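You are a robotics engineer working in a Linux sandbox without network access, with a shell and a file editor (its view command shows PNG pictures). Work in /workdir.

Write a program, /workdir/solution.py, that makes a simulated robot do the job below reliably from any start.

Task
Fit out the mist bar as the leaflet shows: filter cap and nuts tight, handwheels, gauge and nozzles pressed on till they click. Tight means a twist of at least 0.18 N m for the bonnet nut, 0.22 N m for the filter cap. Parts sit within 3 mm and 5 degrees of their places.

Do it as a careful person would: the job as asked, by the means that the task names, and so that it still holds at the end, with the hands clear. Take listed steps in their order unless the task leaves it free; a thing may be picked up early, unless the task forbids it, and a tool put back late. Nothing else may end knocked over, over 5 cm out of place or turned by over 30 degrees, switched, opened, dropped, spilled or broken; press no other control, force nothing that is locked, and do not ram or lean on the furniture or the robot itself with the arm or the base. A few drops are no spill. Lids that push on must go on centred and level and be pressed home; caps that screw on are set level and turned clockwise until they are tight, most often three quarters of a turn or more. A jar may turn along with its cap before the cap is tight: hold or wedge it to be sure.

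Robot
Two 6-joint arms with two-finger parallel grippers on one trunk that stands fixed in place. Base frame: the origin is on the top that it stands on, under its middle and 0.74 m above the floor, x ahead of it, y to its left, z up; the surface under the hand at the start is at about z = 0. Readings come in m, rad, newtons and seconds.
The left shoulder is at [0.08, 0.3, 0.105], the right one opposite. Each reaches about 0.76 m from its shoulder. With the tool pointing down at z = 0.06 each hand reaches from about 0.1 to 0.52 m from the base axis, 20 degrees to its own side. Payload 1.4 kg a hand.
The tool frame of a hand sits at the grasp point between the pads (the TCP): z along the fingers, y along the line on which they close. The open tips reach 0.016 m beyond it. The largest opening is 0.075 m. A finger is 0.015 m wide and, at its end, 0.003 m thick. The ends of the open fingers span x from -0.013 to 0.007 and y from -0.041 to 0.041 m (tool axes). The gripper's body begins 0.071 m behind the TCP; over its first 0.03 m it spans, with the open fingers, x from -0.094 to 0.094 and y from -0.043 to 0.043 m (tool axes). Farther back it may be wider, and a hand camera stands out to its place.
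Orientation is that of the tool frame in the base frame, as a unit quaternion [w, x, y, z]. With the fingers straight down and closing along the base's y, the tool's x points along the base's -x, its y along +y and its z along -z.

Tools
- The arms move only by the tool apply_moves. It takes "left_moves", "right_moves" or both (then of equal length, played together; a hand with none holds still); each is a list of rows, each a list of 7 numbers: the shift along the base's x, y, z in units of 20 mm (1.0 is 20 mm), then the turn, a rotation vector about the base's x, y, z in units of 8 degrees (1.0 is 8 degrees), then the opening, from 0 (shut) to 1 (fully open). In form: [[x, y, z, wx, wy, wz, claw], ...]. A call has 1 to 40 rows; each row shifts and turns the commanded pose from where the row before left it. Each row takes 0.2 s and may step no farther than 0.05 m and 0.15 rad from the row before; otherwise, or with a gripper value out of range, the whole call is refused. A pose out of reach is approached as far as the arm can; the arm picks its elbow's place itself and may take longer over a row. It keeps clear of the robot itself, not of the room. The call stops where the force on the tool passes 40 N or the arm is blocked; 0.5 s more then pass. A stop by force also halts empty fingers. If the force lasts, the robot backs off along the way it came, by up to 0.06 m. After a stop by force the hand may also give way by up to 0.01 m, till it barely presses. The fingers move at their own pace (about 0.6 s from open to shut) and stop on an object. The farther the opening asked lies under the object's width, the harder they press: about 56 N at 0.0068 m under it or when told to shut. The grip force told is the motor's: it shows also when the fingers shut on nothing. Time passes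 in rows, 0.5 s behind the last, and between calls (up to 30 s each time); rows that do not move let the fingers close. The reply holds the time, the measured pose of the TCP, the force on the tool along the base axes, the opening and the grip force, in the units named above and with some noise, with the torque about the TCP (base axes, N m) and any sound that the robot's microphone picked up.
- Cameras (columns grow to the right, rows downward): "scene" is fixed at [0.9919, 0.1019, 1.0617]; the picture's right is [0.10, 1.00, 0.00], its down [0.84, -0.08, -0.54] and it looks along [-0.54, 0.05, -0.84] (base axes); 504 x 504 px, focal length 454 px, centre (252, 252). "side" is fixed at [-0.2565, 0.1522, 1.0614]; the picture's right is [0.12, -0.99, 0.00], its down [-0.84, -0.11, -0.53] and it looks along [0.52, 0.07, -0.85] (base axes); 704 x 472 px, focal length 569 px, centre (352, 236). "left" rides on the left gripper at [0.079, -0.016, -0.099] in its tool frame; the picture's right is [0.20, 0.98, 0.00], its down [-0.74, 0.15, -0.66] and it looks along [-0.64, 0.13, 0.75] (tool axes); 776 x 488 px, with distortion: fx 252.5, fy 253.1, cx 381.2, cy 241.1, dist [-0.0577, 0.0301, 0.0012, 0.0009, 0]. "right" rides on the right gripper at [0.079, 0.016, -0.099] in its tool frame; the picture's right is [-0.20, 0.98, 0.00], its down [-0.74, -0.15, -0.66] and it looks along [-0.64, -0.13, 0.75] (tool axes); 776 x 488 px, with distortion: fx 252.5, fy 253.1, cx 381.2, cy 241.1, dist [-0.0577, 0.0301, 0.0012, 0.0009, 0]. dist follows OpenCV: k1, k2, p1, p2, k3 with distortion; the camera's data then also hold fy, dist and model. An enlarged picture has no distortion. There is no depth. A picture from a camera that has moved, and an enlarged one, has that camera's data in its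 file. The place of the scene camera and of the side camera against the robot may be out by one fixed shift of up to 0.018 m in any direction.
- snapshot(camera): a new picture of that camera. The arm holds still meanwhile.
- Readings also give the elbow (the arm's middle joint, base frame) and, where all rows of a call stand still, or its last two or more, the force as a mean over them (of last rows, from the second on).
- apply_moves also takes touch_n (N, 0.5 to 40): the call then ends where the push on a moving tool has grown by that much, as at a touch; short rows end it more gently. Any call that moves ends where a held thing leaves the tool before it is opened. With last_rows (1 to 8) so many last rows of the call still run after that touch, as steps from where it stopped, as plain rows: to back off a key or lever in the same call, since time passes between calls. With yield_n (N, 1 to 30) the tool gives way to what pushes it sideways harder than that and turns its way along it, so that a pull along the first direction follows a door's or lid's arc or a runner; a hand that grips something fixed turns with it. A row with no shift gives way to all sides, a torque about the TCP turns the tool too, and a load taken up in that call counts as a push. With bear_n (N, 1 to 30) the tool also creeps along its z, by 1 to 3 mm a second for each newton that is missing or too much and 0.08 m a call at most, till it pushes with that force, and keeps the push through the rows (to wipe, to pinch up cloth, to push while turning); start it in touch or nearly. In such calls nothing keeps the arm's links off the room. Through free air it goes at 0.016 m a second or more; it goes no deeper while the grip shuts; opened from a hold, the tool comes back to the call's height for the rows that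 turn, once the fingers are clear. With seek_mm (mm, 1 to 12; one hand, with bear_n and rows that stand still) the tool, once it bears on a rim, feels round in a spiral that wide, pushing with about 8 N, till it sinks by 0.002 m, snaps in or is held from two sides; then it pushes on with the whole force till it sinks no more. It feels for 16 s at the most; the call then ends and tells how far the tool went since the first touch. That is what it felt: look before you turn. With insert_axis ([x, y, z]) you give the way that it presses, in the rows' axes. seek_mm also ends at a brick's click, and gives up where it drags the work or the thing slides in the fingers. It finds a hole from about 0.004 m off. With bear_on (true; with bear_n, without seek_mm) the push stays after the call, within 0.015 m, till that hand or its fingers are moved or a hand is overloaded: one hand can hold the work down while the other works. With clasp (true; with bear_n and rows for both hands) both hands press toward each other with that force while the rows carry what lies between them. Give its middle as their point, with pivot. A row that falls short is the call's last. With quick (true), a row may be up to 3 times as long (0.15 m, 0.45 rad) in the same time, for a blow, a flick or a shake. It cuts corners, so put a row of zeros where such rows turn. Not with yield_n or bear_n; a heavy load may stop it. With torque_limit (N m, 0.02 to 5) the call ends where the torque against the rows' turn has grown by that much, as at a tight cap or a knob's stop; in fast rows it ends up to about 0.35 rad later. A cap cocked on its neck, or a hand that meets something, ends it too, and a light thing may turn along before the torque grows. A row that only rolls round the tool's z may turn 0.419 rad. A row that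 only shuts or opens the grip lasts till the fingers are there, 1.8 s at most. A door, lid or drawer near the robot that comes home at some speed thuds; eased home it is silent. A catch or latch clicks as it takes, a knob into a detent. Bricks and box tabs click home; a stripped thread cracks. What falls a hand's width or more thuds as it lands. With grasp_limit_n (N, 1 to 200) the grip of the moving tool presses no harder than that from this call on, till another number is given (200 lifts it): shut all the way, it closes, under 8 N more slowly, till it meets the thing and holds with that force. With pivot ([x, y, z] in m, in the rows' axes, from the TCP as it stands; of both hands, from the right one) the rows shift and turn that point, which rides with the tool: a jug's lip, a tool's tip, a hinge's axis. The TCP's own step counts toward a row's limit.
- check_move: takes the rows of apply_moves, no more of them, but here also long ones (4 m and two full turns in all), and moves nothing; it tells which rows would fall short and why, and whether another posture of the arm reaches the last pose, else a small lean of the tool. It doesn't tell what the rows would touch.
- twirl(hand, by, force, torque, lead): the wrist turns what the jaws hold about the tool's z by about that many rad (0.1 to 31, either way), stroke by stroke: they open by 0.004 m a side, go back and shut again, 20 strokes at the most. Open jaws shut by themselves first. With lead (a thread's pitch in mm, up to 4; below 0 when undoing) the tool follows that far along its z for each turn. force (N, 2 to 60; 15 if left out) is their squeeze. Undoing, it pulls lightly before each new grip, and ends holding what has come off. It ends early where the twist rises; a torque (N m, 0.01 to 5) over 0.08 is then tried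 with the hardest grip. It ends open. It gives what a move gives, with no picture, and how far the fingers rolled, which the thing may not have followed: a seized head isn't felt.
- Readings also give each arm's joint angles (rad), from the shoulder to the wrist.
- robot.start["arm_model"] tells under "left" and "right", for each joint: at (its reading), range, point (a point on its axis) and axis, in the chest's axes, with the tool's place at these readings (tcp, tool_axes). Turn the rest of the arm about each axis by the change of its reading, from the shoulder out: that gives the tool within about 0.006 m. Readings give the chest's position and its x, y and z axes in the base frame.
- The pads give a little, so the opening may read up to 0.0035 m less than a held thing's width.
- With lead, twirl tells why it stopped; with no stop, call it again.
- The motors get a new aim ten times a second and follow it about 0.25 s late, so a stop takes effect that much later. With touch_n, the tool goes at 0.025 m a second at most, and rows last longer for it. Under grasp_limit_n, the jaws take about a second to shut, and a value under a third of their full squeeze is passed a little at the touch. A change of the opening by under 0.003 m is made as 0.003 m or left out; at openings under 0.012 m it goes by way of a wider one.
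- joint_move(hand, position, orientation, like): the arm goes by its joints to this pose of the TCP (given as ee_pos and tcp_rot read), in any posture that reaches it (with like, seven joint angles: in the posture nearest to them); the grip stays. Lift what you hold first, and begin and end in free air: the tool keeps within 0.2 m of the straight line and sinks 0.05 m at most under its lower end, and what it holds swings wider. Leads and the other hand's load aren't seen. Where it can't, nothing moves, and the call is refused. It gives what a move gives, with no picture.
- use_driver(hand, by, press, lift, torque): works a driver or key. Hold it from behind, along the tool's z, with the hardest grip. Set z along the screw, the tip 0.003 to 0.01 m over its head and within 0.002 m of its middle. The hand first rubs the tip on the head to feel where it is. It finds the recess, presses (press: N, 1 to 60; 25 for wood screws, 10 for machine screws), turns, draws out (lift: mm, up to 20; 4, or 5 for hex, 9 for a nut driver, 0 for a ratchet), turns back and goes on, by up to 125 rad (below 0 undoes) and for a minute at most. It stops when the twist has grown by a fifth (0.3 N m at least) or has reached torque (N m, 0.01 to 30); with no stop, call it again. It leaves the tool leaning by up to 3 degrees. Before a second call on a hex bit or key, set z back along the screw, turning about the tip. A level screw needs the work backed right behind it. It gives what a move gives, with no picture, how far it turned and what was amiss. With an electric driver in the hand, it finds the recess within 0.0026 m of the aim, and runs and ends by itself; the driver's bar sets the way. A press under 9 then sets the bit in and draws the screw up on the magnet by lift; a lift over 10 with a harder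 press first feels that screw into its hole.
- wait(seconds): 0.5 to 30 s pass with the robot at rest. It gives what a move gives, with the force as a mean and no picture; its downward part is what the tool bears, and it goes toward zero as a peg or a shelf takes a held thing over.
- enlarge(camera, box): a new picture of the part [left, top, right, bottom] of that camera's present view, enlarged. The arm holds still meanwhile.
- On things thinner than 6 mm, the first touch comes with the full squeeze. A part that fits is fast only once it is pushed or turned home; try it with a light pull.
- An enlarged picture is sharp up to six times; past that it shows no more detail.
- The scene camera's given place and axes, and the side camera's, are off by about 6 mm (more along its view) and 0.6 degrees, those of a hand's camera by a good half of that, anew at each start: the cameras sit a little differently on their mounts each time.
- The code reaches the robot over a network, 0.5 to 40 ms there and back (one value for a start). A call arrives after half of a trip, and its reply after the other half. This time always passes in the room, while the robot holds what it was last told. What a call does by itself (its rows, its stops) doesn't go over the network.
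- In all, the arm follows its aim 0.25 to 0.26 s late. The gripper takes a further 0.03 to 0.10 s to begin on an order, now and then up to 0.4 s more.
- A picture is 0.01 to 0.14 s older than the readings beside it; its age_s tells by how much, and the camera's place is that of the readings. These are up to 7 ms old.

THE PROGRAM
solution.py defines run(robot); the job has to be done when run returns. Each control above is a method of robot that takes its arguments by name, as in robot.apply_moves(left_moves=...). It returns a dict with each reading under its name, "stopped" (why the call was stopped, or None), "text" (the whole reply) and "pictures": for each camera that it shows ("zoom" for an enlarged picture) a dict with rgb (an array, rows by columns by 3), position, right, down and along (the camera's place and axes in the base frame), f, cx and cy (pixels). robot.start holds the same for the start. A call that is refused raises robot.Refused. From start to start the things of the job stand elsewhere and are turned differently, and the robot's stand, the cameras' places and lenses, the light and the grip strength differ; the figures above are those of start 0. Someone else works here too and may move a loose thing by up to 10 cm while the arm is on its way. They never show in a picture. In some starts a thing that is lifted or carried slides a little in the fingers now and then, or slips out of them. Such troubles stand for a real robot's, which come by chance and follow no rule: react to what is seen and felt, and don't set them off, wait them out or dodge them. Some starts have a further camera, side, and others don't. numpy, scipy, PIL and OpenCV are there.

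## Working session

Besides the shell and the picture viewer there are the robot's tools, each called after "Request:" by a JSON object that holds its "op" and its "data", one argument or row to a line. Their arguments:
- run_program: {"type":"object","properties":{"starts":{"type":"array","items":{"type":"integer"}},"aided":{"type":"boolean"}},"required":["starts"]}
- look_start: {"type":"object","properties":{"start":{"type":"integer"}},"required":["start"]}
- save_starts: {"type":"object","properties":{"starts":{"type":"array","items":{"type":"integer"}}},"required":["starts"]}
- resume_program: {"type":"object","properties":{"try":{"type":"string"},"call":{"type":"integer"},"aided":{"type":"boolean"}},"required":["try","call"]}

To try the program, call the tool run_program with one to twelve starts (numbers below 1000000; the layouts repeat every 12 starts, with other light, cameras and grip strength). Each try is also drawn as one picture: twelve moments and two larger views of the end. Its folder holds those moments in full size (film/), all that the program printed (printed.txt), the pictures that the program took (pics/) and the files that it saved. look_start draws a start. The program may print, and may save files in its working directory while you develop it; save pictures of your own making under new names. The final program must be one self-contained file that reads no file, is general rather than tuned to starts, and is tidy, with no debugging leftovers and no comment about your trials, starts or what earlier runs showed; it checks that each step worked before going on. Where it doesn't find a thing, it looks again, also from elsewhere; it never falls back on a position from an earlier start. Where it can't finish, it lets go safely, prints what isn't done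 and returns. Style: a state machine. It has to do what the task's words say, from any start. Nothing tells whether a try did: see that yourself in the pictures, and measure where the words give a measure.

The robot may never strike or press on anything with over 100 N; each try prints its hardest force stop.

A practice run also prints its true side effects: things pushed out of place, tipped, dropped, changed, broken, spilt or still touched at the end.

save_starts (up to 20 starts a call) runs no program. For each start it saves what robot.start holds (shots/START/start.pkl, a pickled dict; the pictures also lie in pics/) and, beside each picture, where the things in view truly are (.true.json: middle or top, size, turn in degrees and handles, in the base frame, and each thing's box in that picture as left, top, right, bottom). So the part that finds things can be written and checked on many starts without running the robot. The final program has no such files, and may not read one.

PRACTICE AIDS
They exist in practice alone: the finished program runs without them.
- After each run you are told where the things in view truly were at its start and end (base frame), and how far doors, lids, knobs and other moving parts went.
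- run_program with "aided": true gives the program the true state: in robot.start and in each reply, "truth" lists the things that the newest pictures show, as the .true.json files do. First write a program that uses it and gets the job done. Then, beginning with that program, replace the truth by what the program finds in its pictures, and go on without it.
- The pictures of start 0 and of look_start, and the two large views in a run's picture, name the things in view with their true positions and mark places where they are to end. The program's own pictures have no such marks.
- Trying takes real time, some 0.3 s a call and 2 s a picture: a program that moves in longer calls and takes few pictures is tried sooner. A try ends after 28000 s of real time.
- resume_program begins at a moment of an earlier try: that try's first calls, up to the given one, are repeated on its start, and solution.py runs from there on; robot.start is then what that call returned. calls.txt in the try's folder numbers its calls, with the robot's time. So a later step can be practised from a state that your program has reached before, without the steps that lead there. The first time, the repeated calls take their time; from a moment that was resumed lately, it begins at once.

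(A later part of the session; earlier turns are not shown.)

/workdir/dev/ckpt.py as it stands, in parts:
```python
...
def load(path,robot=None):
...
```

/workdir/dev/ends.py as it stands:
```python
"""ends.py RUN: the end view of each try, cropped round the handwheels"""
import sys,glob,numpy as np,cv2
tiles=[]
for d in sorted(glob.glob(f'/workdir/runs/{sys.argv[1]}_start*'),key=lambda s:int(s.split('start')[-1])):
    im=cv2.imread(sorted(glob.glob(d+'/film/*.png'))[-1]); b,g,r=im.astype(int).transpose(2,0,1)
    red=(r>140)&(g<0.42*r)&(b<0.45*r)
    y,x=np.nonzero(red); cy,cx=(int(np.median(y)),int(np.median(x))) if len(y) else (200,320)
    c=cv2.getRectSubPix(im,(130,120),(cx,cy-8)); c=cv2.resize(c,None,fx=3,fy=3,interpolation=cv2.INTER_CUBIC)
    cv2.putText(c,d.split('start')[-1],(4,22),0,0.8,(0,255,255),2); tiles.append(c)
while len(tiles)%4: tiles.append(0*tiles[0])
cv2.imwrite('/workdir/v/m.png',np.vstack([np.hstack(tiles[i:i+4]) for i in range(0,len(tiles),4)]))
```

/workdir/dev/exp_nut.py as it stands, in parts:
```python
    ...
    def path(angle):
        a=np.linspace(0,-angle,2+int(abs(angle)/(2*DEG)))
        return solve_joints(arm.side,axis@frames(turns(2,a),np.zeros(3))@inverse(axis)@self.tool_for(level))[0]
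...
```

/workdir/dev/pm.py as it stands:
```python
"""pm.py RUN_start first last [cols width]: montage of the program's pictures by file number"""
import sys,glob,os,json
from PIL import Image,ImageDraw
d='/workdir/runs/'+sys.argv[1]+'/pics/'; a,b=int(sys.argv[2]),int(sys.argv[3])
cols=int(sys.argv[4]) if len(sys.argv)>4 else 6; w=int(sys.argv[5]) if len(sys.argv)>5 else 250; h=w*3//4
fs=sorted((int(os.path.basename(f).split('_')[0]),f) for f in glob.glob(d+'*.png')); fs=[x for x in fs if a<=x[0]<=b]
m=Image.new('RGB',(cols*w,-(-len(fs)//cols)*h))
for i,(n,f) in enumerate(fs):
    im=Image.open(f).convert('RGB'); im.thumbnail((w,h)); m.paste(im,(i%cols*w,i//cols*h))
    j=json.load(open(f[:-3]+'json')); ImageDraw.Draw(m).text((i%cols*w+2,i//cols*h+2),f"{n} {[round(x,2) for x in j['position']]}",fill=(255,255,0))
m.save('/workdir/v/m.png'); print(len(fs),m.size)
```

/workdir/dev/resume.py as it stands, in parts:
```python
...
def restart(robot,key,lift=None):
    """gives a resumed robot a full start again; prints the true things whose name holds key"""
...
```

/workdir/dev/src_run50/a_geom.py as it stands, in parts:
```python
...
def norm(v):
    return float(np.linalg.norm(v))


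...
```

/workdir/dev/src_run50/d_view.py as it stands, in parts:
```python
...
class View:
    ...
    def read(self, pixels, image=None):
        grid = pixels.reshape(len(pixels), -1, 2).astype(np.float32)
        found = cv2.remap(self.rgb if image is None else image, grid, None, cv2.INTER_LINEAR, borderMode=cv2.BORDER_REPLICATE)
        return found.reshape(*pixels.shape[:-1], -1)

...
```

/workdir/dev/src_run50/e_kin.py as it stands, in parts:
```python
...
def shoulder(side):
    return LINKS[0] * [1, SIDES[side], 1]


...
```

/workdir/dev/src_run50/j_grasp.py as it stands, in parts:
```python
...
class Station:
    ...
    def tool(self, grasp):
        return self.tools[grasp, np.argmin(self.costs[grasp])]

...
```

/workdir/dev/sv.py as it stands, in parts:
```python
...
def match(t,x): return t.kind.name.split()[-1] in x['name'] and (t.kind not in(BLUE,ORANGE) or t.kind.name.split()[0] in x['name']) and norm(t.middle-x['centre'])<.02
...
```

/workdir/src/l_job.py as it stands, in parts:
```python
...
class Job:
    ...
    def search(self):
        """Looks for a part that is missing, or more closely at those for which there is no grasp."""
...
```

Request:
{"op": "resume_program", "data": {
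  "try": "050_start65",
  "call": 1302,
  "aided": true
}}

```text
start 65: the program ran to its end; ended at 2838 s after 204 calls; force stops 0; side effects: none; picture: runs/051_start65/film.png
truly, at the start (base frame, m): valve cartridge middle [0.827, -0.26, 0.029], turned -66.0 degrees; valve cartridge middle [0.784, -0.233, 0.029], turned -40.0 degrees; valve cartridge middle [0.622, -0.259, 0.029], turned 180.0 degrees; valve cartridge middle [0.58, -0.438, 0.029], turned -50.0 degrees; filter screen middle [0.364, 0.257, 0.031], turned 72.0 degrees; sealing ring middle [0.175, 0.059, 0.031], turned -45.0 degrees; bonnet nut middle [0.31, -0.515, 0.008], turned 113.0 degrees; red handwheel middle [0.204, -0.199, 0.008], turned 28.0 degrees; blue mist nozzle middle [0.397, -0.565, 0.009], turned -48.0 degrees; bonnet nut middle [0.364, -0.368, 0.008], turned 94.0 degrees; red handwheel middle [0.341, -0.277, 0.008], turned -55.0 degrees; orange mist nozzle middle [0.75, -0.285, 0.009], turned -4.0 degrees; bonnet nut middle [0.405, -0.311, 0.008], turned 47.0 degrees; red handwheel middle [0.261, -0.239, 0.008], turned -106.0 degrees; orange mist nozzle middle [0.652, -0.519, 0.009], turned 55.0 degrees; bonnet nut middle [0.42, -0.471, 0.008], turned 13.0 degrees
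truly, at the end (base frame, m): valve cartridge middle [0.382, -0.169, 0.07], turned -125.0 degrees; valve cartridge middle [0.431, -0.219, 0.069], turned 19.0 degrees; valve cartridge middle [0.481, -0.269, 0.07], turned -170.0 degrees; valve cartridge middle [0.53, -0.318, 0.069], turned -1.0 degrees; filter screen middle [0.287, -0.075, 0.071], turned -35.0 degrees; sealing ring middle [0.286, -0.074, 0.069], turned -113.0 degrees; bonnet nut middle [0.431, -0.219, 0.065], turned -76.0 degrees; red handwheel middle [0.382, -0.169, 0.096], turned 158.0 degrees; blue mist nozzle middle [0.577, -0.272, 0.075], turned 112.0 degrees; bonnet nut middle [0.481, -0.269, 0.065], turned -121.0 degrees; red handwheel middle [0.481, -0.269, 0.096], turned -45.0 degrees; orange mist nozzle middle [0.528, -0.222, 0.075], turned 176.0 degrees; bonnet nut middle [0.382, -0.17, 0.065], turned -103.0 degrees; red handwheel middle [0.53, -0.318, 0.096], turned -67.0 degrees; orange mist nozzle middle [0.479, -0.173, 0.075], turned -148.0 degrees; bonnet nut middle [0.53, -0.318, 0.065], turned 67.0 degrees
left [0.1892, 0.3013, 0.2361] [0.273, -0.013, 0.962, 0.004] 0.031 [0.003, -0.721, 0.0, 1.843, 1.466, 1.588, 0.026] [([0.528, -0.222, 0.075], 176.0), ([0.652, -0.519, 0.009], 55.0)]
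right [0.6459, -0.5234, 0.0254] [0.164, -0.479, 0.836, -0.211] 0.0331 [-0.281, 1.141, 0.0, 0.59, 0.871, 1.625, -1.339] [([0.528, -0.222, 0.075], 176.0), ([0.652, -0.519, 0.009], 55.0)]
left [0.1892, 0.3013, 0.2361] [0.273, -0.013, 0.962, 0.004] 0.031 [0.003, -0.721, 0.0, 1.843, 1.466, 1.588, 0.026] [([0.528, -0.222, 0.075], 176.0), ([0.652, -0.519, 0.009], 55.0)]
right [0.6252, -0.5197, 0.0966] [0.157, -0.48, 0.838, -0.206] 0.0299 [-0.284, 1.143, 0.0, 0.29, 1.187, 1.627, -1.34] [([0.528, -0.222, 0.075], 176.0), ([0.652, -0.519, 0.009], 55.0)]
All parts are fitted.
```

```bash
cd /workdir && sed -n 1290,1310p runs/050_start65/calls.txt | tr '\n' ';'; echo; grep -a -E "MOVE|seen|near|dip|down|gap" runs/051_start65/log.txt | head -20 | cut -c1-220; cat > solution.py <<'E'
import sys; sys.path.insert(0,'/workdir/dev')
from resume import *
def run(robot):
    print(robot.start['text'][:900])
    T=robot.start.get('truth') or []; T=T.get('things',[]) if isinstance(T,dict) else T
    print([t for t in T if 'orange' in t['name']])
    restart(robot,'orange')
E
```

```text
1290 2441.1 s apply_moves;1291 2441.1 s enlarge;1292 2443.6 s apply_moves;1293 2443.6 s enlarge;1294 2446.0 s apply_moves;1295 2447.3 s apply_moves;1296 2448.3 s apply_moves;1297 2449.2 s apply_moves;1298 2450.1 s apply_moves;1299 2451.1 s apply_moves;1300 2452.0 s apply_moves;1301 2452.9 s apply_moves;1302 2453.8 s apply_moves;1303 2454.6 s apply_moves;1304 2455.9 s apply_moves;1305 2457.2 s apply_moves;1306 2459.3 s apply_moves;1307 2459.3 s enlarge;1308 2459.8 s enlarge;1309 2463.0 s apply_moves;1310 2463.0 s enlarge;
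66 t2618 MOVE orange nozzle [647.8 -527.1 9.1] right tilt -82.5 h [0. 0. 45.] skew 0 cost 18.1 table [323.9 -580.9 7.3]
72 t2638 seen [0.1 -0.6 -0. ] slip [-0. 0. -2.7] arm off [1. 0.8 0.9 -1.5 -9. -16.3]
73 t2641 near [2.7 -1. 12.1] for 12
79 t2646    dip 12.1 left 5.19 gave 3.95 calls 6 lead 1.05
80 t2647 down [-0. -0.7 5.2] [-0.2 0.1 -0.2]
81 t2649 gap 10.4 width 11.6 force 53.7 [-0.1 -0.3 0. -0. -0. -0.4]
85 t2661 > put_down
91 t2667    dip 14.8 left 10.8 gave -0.358 calls 4 lead 1.72
92 t2668 put down [-0.9 0.3 1.8]
96 t2673 MOVE orange nozzle [336.4 -542.9 9.1] right tilt 52.5 h [0. 0. 65.3] skew 0 cost 8.27 seat [70. 66. 35.3]
101 t2687 seen [0.9 1.2 0.2] slip [-0. -0. 1.9] arm off [-1.6 -0.2 -3. -1.9 -1.7 -4.3]
102 t2690 near [-0.1 0.2 4.8] for 4.95
107 t2695    dip 4.79 left -1.56 gave 0.013 calls 4 lead 1.11
108 t2696 down [-0.5 0.7 -1.6] [0.5 1.1 0.2]
109 t2697 gap 18.7 width 20 force 53.9 [-0.1 -0.1 -0. 0. 0. -0.4]
125 t2724    dip 9.63 left 4.54 gave -0.134 calls 4 lead 1.67
126 t2724 dipped [0.1 -0. 13.5 4.8 2.7] depth 0.886
141 t2740    dip 9.49 left 0.446 gave 1.17 calls 8 lead 1.7
142 t2740 dipped [0.4 0.9 9.6 24.5 31.3] depth 4.82
153 t2758 INSPECT orange nozzle felt True seen True [-0.9 -1.4 0.8] [0.1 0.3] TRUE [-4.  3.] z[ 35. 115.] yaw -148.0 tilt 1
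```

Request:
{"op": "resume_program", "data": {
  "try": "050_start65",
  "call": 1304,
  "aided": true
}}

```text
start 65: the program ran to its end; ended at 2457 s after 3 calls; force stops 0; side effects: none; picture: runs/052_start65/film.png
truly, at the start (base frame, m): valve cartridge middle [0.827, -0.26, 0.029], turned -66.0 degrees; valve cartridge middle [0.784, -0.233, 0.029], turned -40.0 degrees; valve cartridge middle [0.622, -0.259, 0.029], turned 180.0 degrees; valve cartridge middle [0.58, -0.438, 0.029], turned -50.0 degrees; filter screen middle [0.364, 0.257, 0.031], turned 72.0 degrees; sealing ring middle [0.175, 0.059, 0.031], turned -45.0 degrees; bonnet nut middle [0.31, -0.515, 0.008], turned 113.0 degrees; red handwheel middle [0.204, -0.199, 0.008], turned 28.0 degrees; blue mist nozzle middle [0.397, -0.565, 0.009], turned -48.0 degrees; bonnet nut middle [0.364, -0.368, 0.008], turned 94.0 degrees; red handwheel middle [0.341, -0.277, 0.008], turned -55.0 degrees; orange mist nozzle middle [0.75, -0.285, 0.009], turned -4.0 degrees; bonnet nut middle [0.405, -0.311, 0.008], turned 47.0 degrees; red handwheel middle [0.261, -0.239, 0.008], turned -106.0 degrees; orange mist nozzle middle [0.652, -0.519, 0.009], turned 55.0 degrees; bonnet nut middle [0.42, -0.471, 0.008], turned 13.0 degrees
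truly, at the end (base frame, m): valve cartridge middle [0.382, -0.169, 0.07], turned -125.0 degrees; sealing ring middle [0.286, -0.074, 0.069], turned -113.0 degrees; bonnet nut middle [0.431, -0.219, 0.065], turned -76.0 degrees; red handwheel middle [0.382, -0.169, 0.096], turned 158.0 degrees; blue mist nozzle middle [0.577, -0.272, 0.075], turned 112.0 degrees; bonnet nut middle [0.481, -0.269, 0.065], turned -121.0 degrees; red handwheel middle [0.481, -0.269, 0.096], turned -45.0 degrees; orange mist nozzle middle [0.528, -0.222, 0.075], turned 176.0 degrees; bonnet nut middle [0.382, -0.17, 0.065], turned -103.0 degrees; red handwheel middle [0.53, -0.318, 0.096], turned -67.0 degrees; orange mist nozzle middle [0.724, -0.551, 0.009], turned -15.0 degrees; bonnet nut middle [0.53, -0.318, 0.065], turned 67.0 degrees; red handwheel middle [0.431, -0.219, 0.096], turned 59.0 degrees; blue mist nozzle middle [0.508, -0.466, 0.009], turned -42.0 degrees; filter cap middle [0.286, -0.074, 0.092], turned -153.0 degrees; pressure gauge middle [0.334, -0.122, 0.065], turned -87.0 degrees
time_s: 2455.9
left_ee_pos: [0.1892, 0.3013, 0.2361]
left_tcp_rot: [0.273, -0.013, 0.962, 0.004]
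left_contact_force: [-0.5, -0.7, 0.1]
left_mean force: [0.0, 0.08, -0.08]
left_torque: [-0.02, 0.03, 0.0]
left_finger_gap: 0.031
left_grasp_force: 0.1
left_joint angles: [0.003, -0.721, 0.0, 1.843, 1.466, 1.588, 0.026]
left_elbow: [-0.0939, 0.3011, 0.3031]
right_ee_pos: [0.6487, -0.5246, 0.0329]
right_tcp_rot: [0.17, -0.478, 0.834, -0.218]
right_contact_force: [2.1, -1.0, 0.6]
right_mean force: [-0.82, 0.44, -0.13]
right_torque: [-0.04, 0.01, 0.0]
right_finger_gap: 0.0
right_grasp_force: 41.8
right_joint angles: [-0.281, 1.14, 0.0, 0.574, 0.871, 1.627, -1.339]
right_elbow: [0.3098, -0.3722, 0.215]
right joints allow a turn about the tool's z of: [0.175, -0.698]
chest position: [-0.0001, -0.0001, 0.1048]
chest axes: [[1.0, 0.0, 0.0], [0.0, 1.0, 0.0], [0.0, 0.0, 1.0]]
[{'name': 'orange mist nozzle', 'centre': [0.528, -0.222, 0.075], 'size': [0.02, 0.02, 0.08], 'yaw': 176.0, 'tilt': 0, 'foot_top_z': [0.035, 0.115]}, {'name': 'orange mist nozzle', 'centre': [0.717, -0.549, 0.009], 'size': [0.02, 0.02, 0.08], 'yaw': -15.0, 'tilt': 87, 'foot_top_z': [-0.003, 0.021]}]
left [0.1892, 0.3013, 0.2361] [0.273, -0.013, 0.962, 0.004] 0.031 [0.003, -0.721, 0.0, 1.843, 1.466, 1.588, 0.026] [([0.528, -0.222, 0.075], 176.0), ([0.724, -0.551, 0.009], -15.0)]
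right [0.6487, -0.5246, 0.0328] [0.17, -0.478, 0.834, -0.218] 0.0 [-0.281, 1.14, 0.0, 0.574, 0.871, 1.627, -1.339] [([0.528, -0.222, 0.075], 176.0), ([0.724, -0.551, 0.009], -15.0)]
```

```bash
cd /workdir; cat src/j_grasp.py
```

```text
# ---------------------------------------------------------------- grasps

PAD = np.array([(6.5, 15.5), (-6.5, 15.5), (-29.6, -12.6), (6.5, -12.6)]) * MM
CORNER, TIP = np.array([6.5, 0, 15.5]) * MM, np.array([0, 0, 15.5]) * MM
SPINS = np.arange(36) * 10 * DEG
RISE, DEEPEST = 0.035, 0.0125
RING_WALL, RING_MIDDLE, RING_OPENING = 4.6 * MM, 25.4 * MM, 8 * MM


class Grasps:
    """Ways to hold a kind: its pose in the tool, the width and the point at which it is pinched, the tool's tilt against
    its axis, and a cost. Each is made from a tilt, a height on the part, a depth in the fingers and a spin."""

    def __init__(self, found):
        self.in_tool, self.width, self.pinch, self.ways, self.cost = map(np.array, zip(*found))
        self.tilt = self.ways[:, 0]

    @property
    def endwise(self):
        return abs(self.in_tool[0, 1, 2]) > 0.75

    def only(self, in_tool):
        """The one grasp that the hand has on a part."""
        twin = copy.copy(self)
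        twin.in_tool, twin.pinch, twin.ways = in_tool[None], np.zeros((1, 3)), np.zeros((1, 4))
        twin.tilt = np.arccos(-in_tool[2:3, 2].clip(-1, 1))
        return twin

    def tools(self, skew):
        """The tool's pose against the part for each grasp and spin. With a skew the fingers come at a slant, and
        turn the part into line as they close."""
        pinch = frames(np.eye(3), self.pinch)
        slants = frames(turns(0, np.where(self.pinch[:, 1] > 0, -skew, skew)), np.zeros(3))
        return frames(turns(2, SPINS + self.ways[:, 3:]), np.zeros(3)) @ (pinch @ slants @ np.linalg.inv(self.in_tool @ pinch))[:, None]


def by_wall():
    """The ring keeps round when its wall is pinched between the corners of the pads."""
    for tilt, side in itertools.product(np.r_[0:30:10, 30:76:3] * DEG, (1, -1)):
        rot = rot_y(math.pi + tilt)
        centre = CORNER + [0, side * RING_MIDDLE, 0] - rot @ [max(0.012 * (tilt - 45 * DEG), -6.5 * MM), 0, 0.5 * MM]
        yield frame(rot, centre), RING_WALL, (0, -side * RING_MIDDLE, 3 * MM), (tilt, 0, 0, 0), min((tilt / DEG - 45) ** 2 / 100, 6)


def by_ends():
    """A standing cartridge that is too far off for level fingers is pinched between its top and the underside of its collar."""
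    for tilt, slant, spin, side in itertools.product(np.arange(-30, 31, 5) * DEG, np.array([62, 65, 68]) * DEG, (0, 5 * DEG), (1, -1)):
        across, collar = np.array([0, side * math.cos(slant), math.sin(slant)]), np.array([0, -side * 11.3, 25.6]) * MM
        width = (np.array([0, side * 5, 57.5]) * MM - collar) @ across
        pinch = collar + across * width / 2
        in_tool = frame(rot_y(math.pi + tilt) @ rot_x(-side * slant), (0, 0, 0.012)) @ frame(None, -pinch)
        yield in_tool, width, pinch, (tilt, 0, 0, spin), 2 + (tilt / (20 * DEG)) ** 2 + (slant - 62 * DEG) / (4 * DEG)


def by_side(kind, ways):
    """Grasps across a round stretch; they cost more as the touch gets shorter and nearer to the fingertips."""
    own, edges = obstacles_of(Body(kind.solids, np.eye(4))), np.roll(PAD, -1, 0) - PAD
    for radius, low, high in kind.holds:
        wider = [drum for drum in own if drum.half[0] > radius + 1.5 * MM]
        lines = np.array([[(x, 0, z) for z in np.arange(low + 0.25 * MM, high, 0.5 * MM)] for x in (-2 * MM, 0, 2 * MM)])
        hand = hand_balls("left", 2 * radius)
        for way in ways[(ways[:, 1] > low) & (ways[:, 1] <= high) & (ways[:, 2] <= DEEPEST)]:
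            tilt, height, depth, _ = way
            in_tool = frame(rot_y(math.pi + tilt), (0, 0, depth)) @ frame(None, (0, 0, -height))
            x, _, z = carry(in_tool, lines).T[..., None]
            touch = ((z - PAD[:, 1]) * edges[:, 0] > (x - PAD[:, 0]) * edges[:, 1]).all(-1).sum(0).min() * 0.5 * MM
            balls = placed(inverse(in_tool), hand)
            if touch >= min(7 * MM, 0.7 * (high - low)) and clearance(balls, wider) > 2 * MM < clearance(balls[2 * len(FINGER_BALLS):], own):
                cost = 3 * (1 - min(touch / min(0.018, high - low), 1)) + np.interp(depth, (0.008, 0.011, DEEPEST), (0, 0.4, 1.9))
                yield in_tool, 2 * radius, height * UP, way, cost


@functools.cache
def grasps_of(kind):
    """The usual grasps on a kind."""
    if kind is RING:
        return Grasps(by_wall())
    heights = np.concatenate([np.linspace(low + 2 * MM, high, 3 + int((high - low) / 0.012)) for _, low, high in kind.holds])
    return Grasps(by_side(kind, np.array(list(itertools.product(np.arange(-180, 180, 7.5) * DEG, heights, (0.008, 0.011, DEEPEST), [0])))))


def shortfall(value, least, enough, slack=0.0):
    """A cost of 0 for a value that is enough, rising to 1 at the least, and endless more than some slack beyond that."""
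    share = np.maximum(enough - value, 0) / (enough - least)
    return np.where(share > 1 + slack, np.inf, share ** 2)


def levelled(pose):
    """The same pose of a turned part, spun so that its y is level."""
    across = np.cross(UP, pose[:3, 2]) if abs(pose[2, 2]) < 0.95 else np.cross(pose[:3, 2], [1, 0, 0])
    return frame(np.c_[np.cross(unit(across), pose[:3, 2]), unit(across), pose[:3, 2]], pose[:3, 3])


def tool_costs(room, tools, opening, rise, wanted=True, touching=False, closing=0.0, taking=False):
    """What it costs to bring the hand straight down to each of some poses: endless where it can't be done.
    Where the fingertips are meant to touch, only the rest of the hand has to be clear. A fingertip may stand
    on the table if it lifts off as the fingers close by so much. To take a part, the hand may lean on its way."""
    costs, hand = np.full(tools.shape[:-2], np.inf), hand_balls(room.side, opening)
    short = functools.partial(shortfall, slack=room.slack)
    index = np.nonzero((tools[..., 2, 2] < -0.1) & wanted)
    low, inside = room.arm.solve(tools[index])
    high, above = room.arm.solve(room.arm.raised(tools[index], rise) if taking else frame(None, rise * UP) @ tools[index])
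    cost = 3 * short(np.minimum(inside, above + 0.01), 0.03, 0.15)
    for tool, weight in room.arm.failures:
        cost += weight * np.exp(-np.linalg.norm((tools[index] - tool)[:, :3] * [1, 1, 1, 15], axis=(1, 2)) ** 2 / 0.3)
    live = np.flatnonzero(np.isfinite(cost))
    tips = hand[:, 2] > -0.008
    heights = tools[index][live, 2, :3] @ hand[:, :3].T + tools[index][live, 2, 3:] - hand[:, 3]
    lowest = heights[:, tips].min(1) + touching
    cost[live] += 3 * (lowest < 0) + 1.5 * short(lowest + np.abs(tools[index][live, 2, 1]) * np.broadcast_to(closing, costs.shape)[index][live] / 2, 0, 3 * MM)
    cost[live] += 2 * short(heights[:, ~tips].min(1), 2.5 * MM, 8 * MM)
    for joints in (low, high):
        live = np.flatnonzero(np.isfinite(cost))
        if len(live) and not touching:
            cost[live] += 4 * short(clearance(placed(tool_pose(room.side, joints[live]), hand[tips]), room.things, 6 * MM), 0.5 * MM, 6 * MM)
        live = np.flatnonzero(np.isfinite(cost))
        if len(live):
            cost[live] += 4 * short(clearance(arm_balls(room.side, joints[live], hand[~tips]), room.things, 0.012), 2.5 * MM, 0.012)
    live = np.flatnonzero(np.isfinite(cost))
    if len(live):
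        cost[live] += 4 * short(room.from_robot(low[live], hand, room.other_parked), -3 * MM, 0.015)
    costs[index] = cost
    return costs


class Station:
    """A pose of a part at which an arm takes it or lets it go, and the cost of each grasp and spin there."""

    def __init__(self, room, kind, pose, spare, rise=RISE, wanted=None, skew=0.0, grasps=None, taking=False):
        self.arm, self.grasps, self.pose, self.skew = room.arm, grasps or grasps_of(kind), levelled(pose), skew
        if room.arm.held:
            self.grasps = self.grasps.only(room.arm.held.in_tool)
        self.opening = ring_opening(skew) if kind is RING else OPEN if self.grasps.endwise else min(2 * kind.radius + spare, OPEN)
        self.tools, self.rise, self.taking = self.pose @ self.grasps.tools(skew), rise, taking
        self.closing = (self.opening - self.grasps.width[:len(self.tools), None]) * (abs(pose[2, 2]) < 0.7 and not room.arm.held)
        self.costs = self.costs_at(room, kind, self.pose, self.tools, self.closing, True if wanted is None else wanted[:, None])
        self.costs += 6 * self.tools[..., 2, 1] ** 2

    def costs_at(self, room, kind, pose, tools, closing, wanted=True):
        if self.skew and kind is not RING:
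            room = copy.copy(room)
            room.things = room.things + obstacles_of(Body(kind.solids, pose))
        return tool_costs(room, tools, self.opening, self.rise, wanted, kind is RING, closing, self.taking)

    @property
    def best(self):
        return self.costs.min(1)

    @property
    def least(self):
        return (self.best + self.grasps.cost).min()

    def tool(self, grasp):
        return self.tools[grasp, np.argmin(self.costs[grasp])]

    def allows(self, scene, thing, tool, grasp):
        """Tells whether the hand still has room, or nearly, to come down to a pose by a thing."""
        tools = frames(np.eye(3), np.outer([0, 1, 2], MM * UP)) @ tool
        return np.isfinite(self.costs_at(Room(scene, self.arm, [thing], 0.55), thing.kind, thing.pose, tools, self.closing[grasp, 0])).any()


def ring_opening(skew):
    """The opening round the ring's wall. At a slant it is such that the lower finger stands on the rack."""
    return 2 * (0.011 - 2.5 * MM * math.cos(skew)) / math.sin(skew) - 6 * MM if skew else RING_OPENING


def hidden(room, tools, point, radius):
    """How much (0 to 1) other things hide a point from the hand's camera; those within a radius of it don't count."""
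    way = (tools @ room.arm.camera_in_tool())[..., :3, 3] - point
    shares = np.minimum(np.arange(radius, 0.14, 0.008) / np.linalg.norm(way[..., :2], axis=-1)[..., None], 1)
    points = point + way[..., None, :] * shares[..., None]
    return np.clip(0.5 - clearance(np.concatenate([points, np.zeros(points.shape[:-1] + (1,))], -1), room.things, 6 * MM) / 0.012, 0, 1)


def sight_costs(room, tools, seat):
    """What it costs that the hand's camera sees the post of a seat from low down or past the held part, or either of them
    past other things."""
    heights = np.array([min(seat.entry, 0.06) - 5 * MM, seat.entry + 5 * MM + seat.kind.middle[2]]) - seat.home
    post, part = carry(room.scene.bar @ seat.pose, np.outer(heights, UP))
    way = (tools @ room.arm.camera_in_tool())[..., :3, 3] - post
    slope = np.interp(np.arctan2(way[..., 2], np.linalg.norm(way[..., :2], axis=-1)) / DEG, (20, 45, 66, 78), (4, 0, 0, 8))
    return 4 * hidden(room, tools, post, 0.036) + 5 * hidden(room, tools, part, 0.036) + slope * (seat.kind is not RING)


def seat_station(room, seat, wanted=None):
    """The station at a seat. There the tool should stand steeply, see well, and for a thread have room to turn clockwise."""
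    lowest = seat.entry + 2 * MM if seat.kind is RING else seat.home
    pose = shifted(room.scene.bar @ seat.pose, (lowest - seat.home) * UP)
    station = Station(room, seat.kind, pose, 0.012 if seat.fixing == "screw" else 0.008, seat.over - lowest + 0.012, wanted)
    station.costs += 2.5 * station.grasps.tilt[:, None] ** 2
    if seat.fixing == "screw":
        ahead = np.cumprod([np.roll(station.costs < 9, step, 1) for step in range(13)], 0)
        station.costs = station.costs + 5 * shortfall((ahead.sum(0) - 1) * SPINS[1], 25 * DEG, 120 * DEG)
    live = np.isfinite(station.costs)
    if live.any() and seat.fixing == "press":
        joints = room.arm.solve(station.tools[live])[0]
        strained = joints + torques_for(room.side, joints, pushing(pose[:3, 3], 24)) / STIFFNESS
        station.costs[live] += 30 * np.maximum(0.03 - room.arm.inside(strained), 0)
        station.costs += 24 * np.maximum(np.abs(station.grasps.tilt[:, None]) - 45 * DEG, 0)
    if live.any():
        station.costs[live] += sight_costs(room, frame(None, (seat.entry + 5 * MM - lowest) * UP) @ station.tools[live], seat)
    return station


class Move:
    """A part, and the grasp with which one arm takes it from one station to another (a seat, or a place on the table)."""

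    def __init__(self, thing, pick, put, seat=None):
        self.thing, self.arm, self.pick, self.put, self.seat = thing, pick.arm, pick, put, seat
        costs = pick.best + put.best + pick.grasps.cost
        self.grasp, self.parallax = np.argmin(costs), np.zeros(3)
        self.cost = costs[self.grasp] + 3 * (thing.sightings == 0)


def pick_option(room, thing, slant=None, grasps=None):
    """A station at which a part lies: the usual one, or one where the fingers open less widely or come at a slant."""
    kind, skew = thing.kind, slant or 0.0
    spare = 0.013 if slant is None else 0.01 + 0.04 * abs(skew) if skew else 0.006
    station = Station(room, kind, thing.pose, spare, skew=skew, grasps=grasps, taking=True)
    station.costs += 0 if slant is None else 3 + abs(skew) / ((24 if thing.lying else 12) * DEG) if skew else 2
    live = np.isfinite(station.costs)
    if live.any():
        station.costs[live] += 5 * hidden(room, room.arm.raised(station.tools[live], RISE), thing.middle, 0.02)
    return station


def most_skew(thing):
    """How far the closing fingers can be relied on to turn a part into line."""
    return (28 if thing.kind.height < 3 * thing.kind.radius else 60 if thing.lying else 15) * DEG


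def refined(room, thing, station):
    """A station that is bred from another, which may be short of room, by varying its best grasp ever more finely."""
    chance, loose = np.random.default_rng(0), Room(room.scene, room.arm, [thing], 2.0)
    for spread in np.geomspace(1.5, 0.2, 16):
        way = station.grasps.ways[np.argmin(station.best + station.grasps.cost)]
        ways = np.r_[[way], way + spread * chance.normal(0, [5 * DEG, 3 * MM, 1.5 * MM, 4 * DEG], (50, 4))]
        slant = np.clip(station.skew + spread * chance.normal(0, 5 * DEG), -most_skew(thing), most_skew(thing)) if station.skew else 0.0
        station = min(station, pick_option(loose, thing, slant, Grasps(by_side(thing.kind, ways))), key=lambda option: option.least)
    return pick_option(Room(room.scene, room.arm, [thing], 0.4), thing, station.skew, station.grasps)


def pick_station(scene, arm, thing):
    """The station at which a part is taken best. The harder it is to get at, the more ways are tried."""
    room, kind = Room(scene, arm, [thing]), thing.kind
    options = [pick_option(room, thing)]
    if (options[0].best < 1).mean() < 0.2 and kind is not RING:
        options.append(pick_option(room, thing, 0.0))
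    best = min(options, key=lambda station: -np.exp(-station.best / 2).sum())
    if best.least < 7 or norm(thing.middle - shoulder(arm.side)) > 0.82:
        return best
    if kind is RING:
        return min(best, pick_option(room, thing, 45 * DEG), key=lambda station: station.least)
    if kind is CARTRIDGE and not thing.lying:
        best = min(best, pick_option(Room(scene, arm, [thing], 0.4), thing, grasps=Grasps(by_ends())), key=lambda station: station.least)
    loose, slants = Room(scene, arm, [thing], 2.0), np.arange(12 * DEG, most_skew(thing) + DEG, 12 * DEG)
    for group in ([0.0], slants, -slants):
        start = min((pick_option(loose, thing, slant) for slant in group), key=lambda station: station.least)
        if start.least < 2 * best.least:
            best = min(best, refined(room, thing, start), key=lambda station: station.least)
    return best


def free_places(scene, thing, rests, chance, count):
    """Poses in which a part could be laid on a clear, well seen bit of the table, the handiest first."""
    cells = carry(scene.bar, CELLS[scene.unseen < 0.3]) * [1, 1, 0]
    taken = Room(scene, scene.arms[0], [thing]).things + PARKED_GUARDS["left"] + PARKED_GUARDS["right"]
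    taken += [obstacles_of(Body(EASEL, leaflet.pose), 0.03)[0] for leaflet in scene.all_of(LEAFLET)]
    space = clearance(np.c_[cells + [0, 0, 0.015], np.zeros(len(cells))][:, None], taken, 0.1) - thing.kind.reach
    out = np.array([np.linalg.norm(cells[:, :2] - shoulder(side)[:2], axis=1) for side in SIDES])
    handy = (space > 0.02) & (np.abs(out - 0.39).min(0) < 0.13) & (out.min(0) > 0.2) & (cells[:, 0] > 0.12)
    costs = 3 * shortfall(space, 0, 0.06) + 3 * np.linalg.norm(cells - thing.middle, axis=1) + chance.uniform(0, 1.5, len(cells))
    for index in itertools.islice(itertools.cycle(np.flatnonzero(handy)[np.argsort(costs[handy])][:count]), count):
        rest = rests[chance.integers(len(rests))]
        yield frame(rot_z(chance.uniform(-math.pi, math.pi)), cells[index]) @ frame(None, -carry(rest, thing.kind.middle) * [1, 1, 0]) @ rest, costs[index] / 2


def handy_rests(thing):
    """The ways in which a part is laid down on its way: upright, or on its side if it is long or isn't upright yet."""
    kind = thing.kind
    return [rest for rest in kind.rests if rest[2, 2] > 0.9 or rest[2, 2] > -0.5 and (thing.pose[2, 2] < 0.7 or kind.height > 5 * kind.radius)]


def picks_of(scene, things):
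    """The things and the stations at which they can be taken, the easiest first."""
    picks = [(thing, pick_station(scene, arm, thing)) for thing in things for arm in scene.arms]
    return sorted(((thing, pick) for thing, pick in picks if np.isfinite(pick.best).any()), key=lambda pair: pair[1].least)


def relays(scene, thing, pick, puts, chance, later):
    """Moves to places on the table, each with the cost of going on from there, in a later scene, to one of some stations."""
    for pose, cost in free_places(scene, thing, handy_rests(thing), chance, 48):
        move = Move(thing, pick, Station(Room(scene, pick.arm, [thing]), thing.kind, pose, 0.012, wanted=np.isfinite(pick.best), grasps=pick.grasps))
        if np.isfinite(move.cost):
            laid = Thing(thing.kind, pose, 1)
            onward = [Move(laid, Station(Room(later, put.arm, [thing]), thing.kind, pose, 0.013, wanted=np.isfinite(put.best)), put) for put in puts]
            move.cost += cost + 3 + min([next_move.cost for next_move in onward] + [30])
            yield move


def cheapest(moves, enough=11):
    """The first of some moves that is cheap enough, or else the cheapest that can be made."""
    best = None
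    for move in moves:
        best = move if move.cost < (best.cost if best else np.inf) else best
        if move.cost < enough:
            break
    return best


def plan_move(scene, seat, chance):
    """The best move that brings a part to a seat, or to a place from which that can be done."""
    on_it = [thing for thing in scene.all_of(seat.kind) if norm((thing.middle - (scene.bar @ seat.pose)[:3, 3])[:2]) < 0.03]
    puts = [seat_station(Room(scene, arm, on_it), seat) for arm in scene.arms]
    puts = [put for put in puts if np.isfinite(put.best).any()]
    picks = picks_of(scene, on_it or scene.all_of(seat.kind)) if puts else []
    direct = [Move(thing, pick, put, seat) for thing, pick in picks for put in puts if put.arm is pick.arm and put.grasps is pick.grasps]
    return cheapest(itertools.chain(sorted(direct, key=lambda move: move.cost),
                                    *(relays(scene, thing, pick, puts, chance, scene) for thing, pick in picks[:2])))


def effort(scene, thing):
    """What the easiest grasp on a thing costs."""
    return min((pick.least for _, pick in picks_of(scene, [thing])), default=np.inf)


def plan_relay(scene, thing, chance, later):
    """The best move that lays a part down in a handier place."""
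    seat = next(seat for seats in STEPS for seat in seats if seat.kind is thing.kind)
    puts = [seat_station(Room(later, arm), seat) for arm in scene.arms]
    return cheapest(move for _, pick in picks_of(scene, [thing]) for move in relays(scene, thing, pick, puts, chance, later))


def without_parts(scene):
    bare = copy.copy(scene)
    bare.loose = [thing for thing in scene.loose if thing.kind in FIXTURES]
    return bare


def plan_rescue(scene, thing, chance):
    """A move that takes a part out from where the parts on the bar would later hem it in, or None if there is no need."""
    step, own = next((index, seat) for index, seats in enumerate(STEPS) for seat in seats if seat.kind is thing.kind)
    later = without_parts(scene)
    later.fitted = [Thing(seat.kind, seat.pose) for seats in STEPS[:step + 1] for seat in seats if seat is not own]
    then = effort(later, thing)
    return None if then < 6 or then <= effort(scene, thing) + 1.2 else plan_relay(scene, thing, chance, later)


def plan_clearing(scene, kind, chance):
    """A move that takes another part out of the way of the hand that would grasp one of a kind, or None."""
    for thing, pick in picks_of(without_parts(scene), scene.all_of(kind)):
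        hand = placed(pick.tool(np.argmin(pick.best + pick.grasps.cost)), hand_balls(pick.arm.side, pick.opening))
        for other in scene.loose:
            if other.kind in PARTS and other is not thing and clearance(hand, obstacles_of(other)) < 8 * MM:
                if move := plan_relay(scene, other, chance, scene):
                    return move
    return None
```

```bash
cd /workdir && cat > dev/t124.py <<'E'
"""picks that stopped high or missed, with the roll of the hand"""
import glob,re,sys,numpy as np
sys.path.insert(0,'/workdir/dev')
import lib,ckpt
from lib import *
tot=collections.Counter()
for d in sorted(sum((glob.glob(f'/workdir/runs/{r}_start*') for r in sys.argv[1:]),[])):
    L=open(d+'/log.txt',errors='ignore').read().splitlines()
    for i,l in enumerate(L):
        m=re.match(r'(\d+) t\d+ > reach$',l)
        if not m: continue
        seg=list(itertools.takewhile(lambda x:not re.search(r'> (bring|choose|look_back)',x),L[i:i+60]))
        down=[x for x in seg if ' down [' in x]
        if not down: continue
        z=float(re.search(r'\[(.*?)\]',down[0]).group(1).split()[2]); missed=any('MISSED' in x for x in seg)
        try: job=ckpt.load(f'{d}/c{int(m.group(1)):04d}_reach.pkl',None)[0]
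        except Exception as e: continue
        mv=job.move; roll=math.asin(abs(job.tool[2,1]))/DEG; ly=mv.thing.lying
        tot[ly,roll>15]+=1; tot[ly,roll>15,'miss']+=missed
        if missed or z>3.6 or (ly and roll>22):
            gap=[x.split(' ',2)[2][:20] for x in seg if ' gap ' in x]
            print(d.split('/')[-1],m.group(1),mv.thing.kind.name,'lying' if ly else 'up','roll %.0f skew %.0f z %.1f open %.0f r %.2f'%(roll,mv.pick.skew/DEG,z,mv.pick.opening*1e3,norm((mv.thing.middle-shoulder(mv.arm.side))[:2])),gap,'MISSED'*missed)
print(dict(tot))
E
python dev/t124.py 041 045 048 2>&1 | tail -70
```

```text
041_start24 1179 orange nozzle lying roll 30 skew 0 z 3.6 open 33 r 0.45 ['gap 18.1 width 20 fo'] 
041_start26 1161 blue nozzle up roll 1 skew 0 z 6.4 open 33 r 0.53 ['gap 19 width 20 forc'] 
041_start28 419 cartridge up roll 2 skew 0 z 5.5 open 36 r 0.60 ['gap 10.4 width 11.8 '] 
041_start28 1249 orange nozzle lying roll 0 skew 0 z 7.2 open 33 r 0.54 ['gap 18.1 width 20 fo'] 
041_start29 428 cartridge up roll 1 skew 0 z 4.9 open 29 r 0.73 ['gap 10.6 width 11.8 '] 
041_start29 493 cartridge up roll 44 skew 44 z 3.5 open 64 r 0.77 ['gap 0 width 11.8 for'] MISSED
041_start29 517 cartridge up roll 45 skew 45 z 6.6 open 64 r 0.77 ['gap 0 width 11.8 for'] MISSED
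041_start29 1227 orange nozzle lying roll 30 skew 0 z 6.9 open 33 r 0.63 ['gap 10.2 width 11.6 '] 
041_start30 437 cartridge up roll 0 skew 0 z 9.0 open 36 r 0.63 [] MISSED
041_start30 1246 orange nozzle lying roll 0 skew 0 z -2.9 open 33 r 0.55 ['gap 18.9 width 20 fo'] MISSED
041_start31 1088 gauge up roll 1 skew 0 z -2.4 open 55 r 0.57 ['gap 40.6 width 41.6 '] MISSED
041_start32 1302 orange nozzle up roll 0 skew 0 z 6.2 open 33 r 0.50 ['gap 18.5 width 20 fo'] 
041_start33 370 cartridge up roll 0 skew 0 z 6.5 open 36 r 0.55 ['gap 10.6 width 11.8 '] 
041_start33 409 cartridge up roll 0 skew 0 z -7.4 open 36 r 0.67 ['gap 21.5 width 11.8 '] MISSED
041_start33 770 bonnet nut up roll 1 skew 0 z 4.8 open 49 r 0.52 ['gap 34.7 width 36.2 '] 
041_start34 64 filter screen up roll 21 skew 22 z -0.5 open 56 r 0.36 ['gap 50.2 width 30.6 '] MISSED
041_start34 98 filter screen up roll 21 skew -21 z -0.2 open 55 r 0.37 ['gap 52.5 width 30.6 '] MISSED
041_start34 401 cartridge up roll 0 skew 0 z 13.5 open 36 r 0.65 [] MISSED
041_start35 337 cartridge up roll 0 skew 0 z 22.2 open 36 r 0.62 [] MISSED
041_start35 1011 handwheel up roll 0 skew 0 z 4.9 open 51 r 0.27 ['gap 36.5 width 38 fo'] 
045_start36 1448 orange nozzle lying roll 24 skew 42 z 8.6 open 59 r 0.45 ['gap 0 width 11.6 for'] MISSED
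045_start36 1466 orange nozzle lying roll 30 skew 0 z 6.1 open 33 r 0.46 ['gap 18.3 width 20 fo'] 
045_start39 1195 blue nozzle lying roll 0 skew -48 z 14.1 open 63 r 0.70 [] MISSED
045_start39 1206 blue nozzle lying roll 2 skew -48 z 9.2 open 63 r 0.70 [] MISSED
045_start39 1217 blue nozzle lying roll 2 skew -50 z 7.5 open 65 r 0.70 ['gap 22.7 width 20 fo'] 
045_start40 663 bonnet nut up roll 1 skew 0 z 0.0 open 49 r 0.14 ['gap 35 width 36.2 fo'] MISSED
045_start40 1298 orange nozzle lying roll 0 skew 0 z 9.5 open 33 r 0.54 [] MISSED
045_start41 534 cartridge up roll 65 skew 0 z 1.6 open 75 r 0.77 ['gap 0 width 35.8 for'] MISSED
045_start41 563 cartridge up roll 68 skew 0 z 1.4 open 75 r 0.77 ['gap 0 width 35.7 for'] MISSED
045_start41 1276 orange nozzle lying roll 30 skew 0 z 5.3 open 33 r 0.63 ['gap 10.4 width 11.6 '] 
045_start42 417 cartridge up roll 1 skew 0 z 11.7 open 36 r 0.63 [] MISSED
045_start42 427 cartridge up roll 1 skew 0 z 5.5 open 36 r 0.63 ['gap 10.4 width 11.8 '] 
045_start42 1256 orange nozzle lying roll 10 skew 0 z 4.4 open 33 r 0.41 ['gap 18.3 width 20 fo'] 
045_start43 1297 blue nozzle lying roll 1 skew 0 z 5.3 open 33 r 0.29 ['gap 18.3 width 20 fo'] 
045_start44 1363 orange nozzle lying roll 21 skew 0 z 7.3 open 33 r 0.43 ['gap 18.7 width 20 fo'] 
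045_start45 386 cartridge up roll 0 skew 0 z -11.2 open 36 r 0.67 ['gap 21.4 width 11.8 '] MISSED
045_start47 185 filter cap up roll 0 skew 0 z -0.2 open 67 r 0.20 ['gap 52.6 width 54.4 '] MISSED
048_start48 1354 orange nozzle lying roll 30 skew 0 z 6.9 open 33 r 0.46 ['gap 18.2 width 20 fo'] 
048_start50 570 bonnet nut up roll 0 skew 0 z 5.1 open 49 r 0.46 ['gap 34.7 width 36.2 '] 
048_start51 86 filter screen up roll 0 skew 0 z 8.9 open 44 r 0.60 [] MISSED
048_start51 203 filter cap up roll 0 skew 0 z 7.3 open 67 r 0.56 ['gap 52.8 width 54.4 '] 
048_start51 1237 blue nozzle lying roll 2 skew -49 z 15.8 open 64 r 0.70 [] MISSED
048_start53 1351 orange nozzle lying roll 30 skew 0 z 4.7 open 33 r 0.63 ['gap 10.3 width 11.6 '] 
048_start54 1212 orange nozzle lying roll 0 skew 0 z 7.2 open 33 r 0.55 ['gap 17.9 width 20 fo'] 
048_start56 1311 orange nozzle lying roll 1 skew 38 z 20.4 open 57 r 0.67 [] MISSED
048_start56 1323 orange nozzle lying roll 1 skew 40 z 10.2 open 58 r 0.67 [] MISSED
048_start57 1083 gauge lying roll 25 skew 0 z -0.2 open 55 r 0.52 ['gap 40.7 width 41.6 '] 
048_start57 1320 blue nozzle lying roll 24 skew 0 z 1.4 open 26 r 0.44 ['gap 18.6 width 20 fo'] 
048_start58 1175 orange nozzle lying roll 0 skew 0 z 9.5 open 33 r 0.52 [] MISSED
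{(np.False_, False): 635, (np.False_, False, 'miss'): 10, (np.False_, True): 12, (np.False_, True, 'miss'): 6, (np.True_, False): 212, (np.True_, False, 'miss'): 8, (np.True_, True): 14, (np.True_, True, 'miss'): 1}
```

```bash
cd /workdir && for c in "045 40 1298" "048 58 1175" "048 54 1212" "041 28 1249" "045 44 1363" "048 51 86" "048 51 203" "048 51 1237" "048 56 1311" "045 42 417"; do set -- $c; echo "== $c"; awk -v a=$3 '$1>=a-1 && $1<=a+32' runs/$1_start$2/log.txt | grep -a -E " seen | near | dip | down | gap |MISSED|again" | head -8 | cut -c1-150; done
```

```text
== 045 40 1298
1298 t2566 again orange nozzle 1.45 0.745 0.896 [-0.9 0.6 2.1]
1298 t2566 seen [-1.1 0.7 0.1] slip [0. 0. 2.2] arm off [4.5 -1.9 4.7 -3.8 -21.3 3.2]
1299 t2570 near [-5.4 0.8 10.2] for 9.71
1310 t2582    dip 10.4 left 5.62 gave -3.73 calls 5 lead 1.59
1311 t2583 down [1.8 -0.3 9.5] [-0.1 -1.4 -0.2]
1311 t2583 MISSED
1314 t2587 again orange nozzle 1.45 0.73 0.873 [0. -0.3 -0.6]
1319 t2602 again orange nozzle 1.45 0.615 0.75 [0.5 -0.9 0.9]
== 048 58 1175
1175 t2203 again orange nozzle 1.45 0.844 0.797 [-0.2 -0.2 -0.2]
1175 t2203 seen [0.1 -0.4 0. ] slip [-0.6 1.2 -0.8] arm off [4.1 -0.2 -2.7 -0.7 -9.5 3.9]
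1176 t2206 near [3.3 -0.1 13.7] for 10.2
1177 t2207    dip 13.7 left 8.62 gave 2.37 calls 1 lead 0.437
1178 t2207 down [3. -0. 9.5] [-0. -1. 0.]
1178 t2207 MISSED
1181 t2211 again orange nozzle 1.45 0.811 0.822 [-1.1 0.1 -2.6]
1185 t2217 again orange nozzle 1.45 0.704 0.717 [1.5 -0.1 -0.6]
== 048 54 1212
1212 t2324 again orange nozzle 1.45 0.708 0.822 [0.3 -0.5 -3.5]
1212 t2324 seen [-2.1 -2.4 -0. ] slip [0. -0. -3.5] arm off [0.3 1.5 -1. 3.9 3.3 6.3]
1213 t2326 near [0.2 -0.8 5.3] for 9.87
1214 t2327    dip 5.31 left 6.69 gave 2.37 calls 1 lead 0.826
1215 t2328 down [1.4 0.2 7.2] [-0.4 -0.4 0. ]
1216 t2329 gap 17.9 width 20 force 60.1 [-0.1 0.5 -0.4 0.9 1.2 0.6]
1224 t2345    dip 14.7 left 10.5 gave 1.77 calls 3 lead 1.17
1225 t2346 put down [1.2 -0.1 1.5]
== 041 28 1249
1249 t2371 again orange nozzle 1.45 0.793 0.871 [-0.4 1.6 0.5]
1249 t2371 seen [0.3 1.4 -0.3] slip [-0. 0. 0.1] arm off [-0.6 -0.6 -3. -3.9 12.9 -7.2]
1250 t2374 near [-0.4 -0.8 18.8] for 10.8
1262 t2387    dip 22.5 left 8.67 gave 2.47 calls 7 lead 0.964
1263 t2388 down [0. -0.4 7.2] [-0.3 -0.3 0.2]
1264 t2389 gap 18.1 width 20 force 55.6 [0. -0. 0. -0. -0.1 0. ]
1274 t2411    dip 15.7 left 12.7 gave 0.666 calls 4 lead 1.86
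1275 t2412 put down [1.9 1.5 3.9]
== 045 44 1363
1363 t2741 again orange nozzle 1.45 0.667 0.839 [1.8 -1.5 -1.4]
1363 t2741 seen [1.6 -1.3 -0. ] slip [-0. 0. -1.4] arm off [-3.1 -0.7 -0.7 -3.4 6.9 3.9]
1364 t2744 near [0.3 -0.9 8.5] for 8.08
1365 t2744    dip 8.45 left 7.18 gave 1.58 calls 1 lead 0.713
1366 t2745 down [0.4 -2.2 7.3] [-0.7 -0. -0.3]
1367 t2746 gap 18.7 width 20 force 51.6 [0.1 -0.1 0.1 -0.6 -0.1 0.2]
1376 t2762    dip 15.3 left 12 gave 2.08 calls 4 lead 1.39
1377 t2763 put down [-1.9 -0.5 3.1]
== 048 51 86
86 t219 again filter screen 1.45 0 0.507 [0. 0. 0.]
86 t219 again filter screen 1.35 0.771 0.888 [0.1 -0.1 -6.3]
86 t219 seen [-7.8 2.8 0. ] slip [0. -0. -6.3] arm off [-1.6 -0.4 -1.4 0.8 4.2 -3.5]
87 t222 near [-0.3 -0.6 13.7] for 11
90 t224    dip 13.7 left 3.92 gave 1.65 calls 3 lead 0.568
91 t225 down [1.5 -1.6 8.9] [-0.3 -1. -0.1]
91 t225 MISSED
94 t228 again filter screen 1.45 0.74 0.892 [-0.6 -1.3 -0.2]
== 048 51 203
203 t371 again filter cap 1.45 0.619 0.891 [0.7 -0.9 -1. ]
203 t371 seen [3.5 -3.8 -0. ] slip [-0. 0. -1.] arm off [-1.1 0.4 -3.8 -6. 6. -0. ]
204 t374 near [-0.3 -0.3 3.1] for 10.5
207 t377    dip 3.14 left 2.59 gave 2.56 calls 3 lead 0.925
208 t377 down [1.4 2.3 7.3] [0.9 -0.6 0.3]
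209 t379 gap 52.8 width 54.4 force 51.9 [0.3 0.2 0.9 1.2 -0.8 -0.3]
221 t394    dip 9.89 left -1.66 gave -0.85 calls 4 lead 0.876
== 048 51 1237
1237 t2367 again blue nozzle 1.45 0.707 0.724 [-1.4 0.8 -1.1]
1237 t2367 again blue nozzle 1.35 0.707 0.724 [-1.4 0.8 -1.1]
1237 t2367 seen [-3.6 3.3 0.1] slip [0. 0. -1.] arm off [1.7 -0.5 0.5 -1.9 -4.3 2.3]
1238 t2370 near [0.3 -0.1 9.8] for 13.3
1239 t2371    dip 9.81 left 16.2 gave 8.5 calls 1 lead 0.738
1240 t2372 down [2.4 -2.1 15.8] [-1. -1.1 -0. ]
1240 t2372 MISSED
1243 t2375 again blue nozzle 1.45 0.704 0.685 [0.1 -0.6 0.1]
== 048 56 1311
1311 t2457 again orange nozzle 1.45 0.677 0.742 [-1.9 0.2 -0.2]
1311 t2457 again orange nozzle 1.35 0.677 0.742 [-1.9 0.2 -0.2]
1311 t2457 seen [-1.8 0.2 -0. ] slip [0. -0. -0.3] arm off [1.5 -0.2 -8.7 4.6 5. -3.3]
1312 t2460 near [0.8 0.2 11.2] for 12.3
1315 t2463    dip 16.4 left 11.8 gave 5.63 calls 1 lead 0.336
1316 t2464 down [4.8 -3.9 20.4] [-1.4 -1.3 0. ]
1316 t2464 MISSED
1319 t2467 again orange nozzle 1.45 0.709 0.783 [0.2 -0.2 -3.1]
== 045 42 417
417 t812 again cartridge 1.45 0.892 0.857 [2.7 0.4 -5.6]
417 t812 seen [3. 0.6 0. ] slip [0. 0. -5.6] arm off [-4.8 -0.4 0.9 6. 2.7 0.2]
418 t814 near [0.5 -0.9 10.3] for 11.8
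419 t815    dip 10.3 left 11.6 gave 2.27 calls 1 lead 0.803
420 t816 down [1.5 -1. 11.7] [-0.5 -1.1 -0.1]
420 t816 MISSED
423 t819 again cartridge 1.45 0.872 0.846 [0.3 -0.6 -0.8]
427 t826 again cartridge 1.45 0 0.465 [0. 0. 0.]
```

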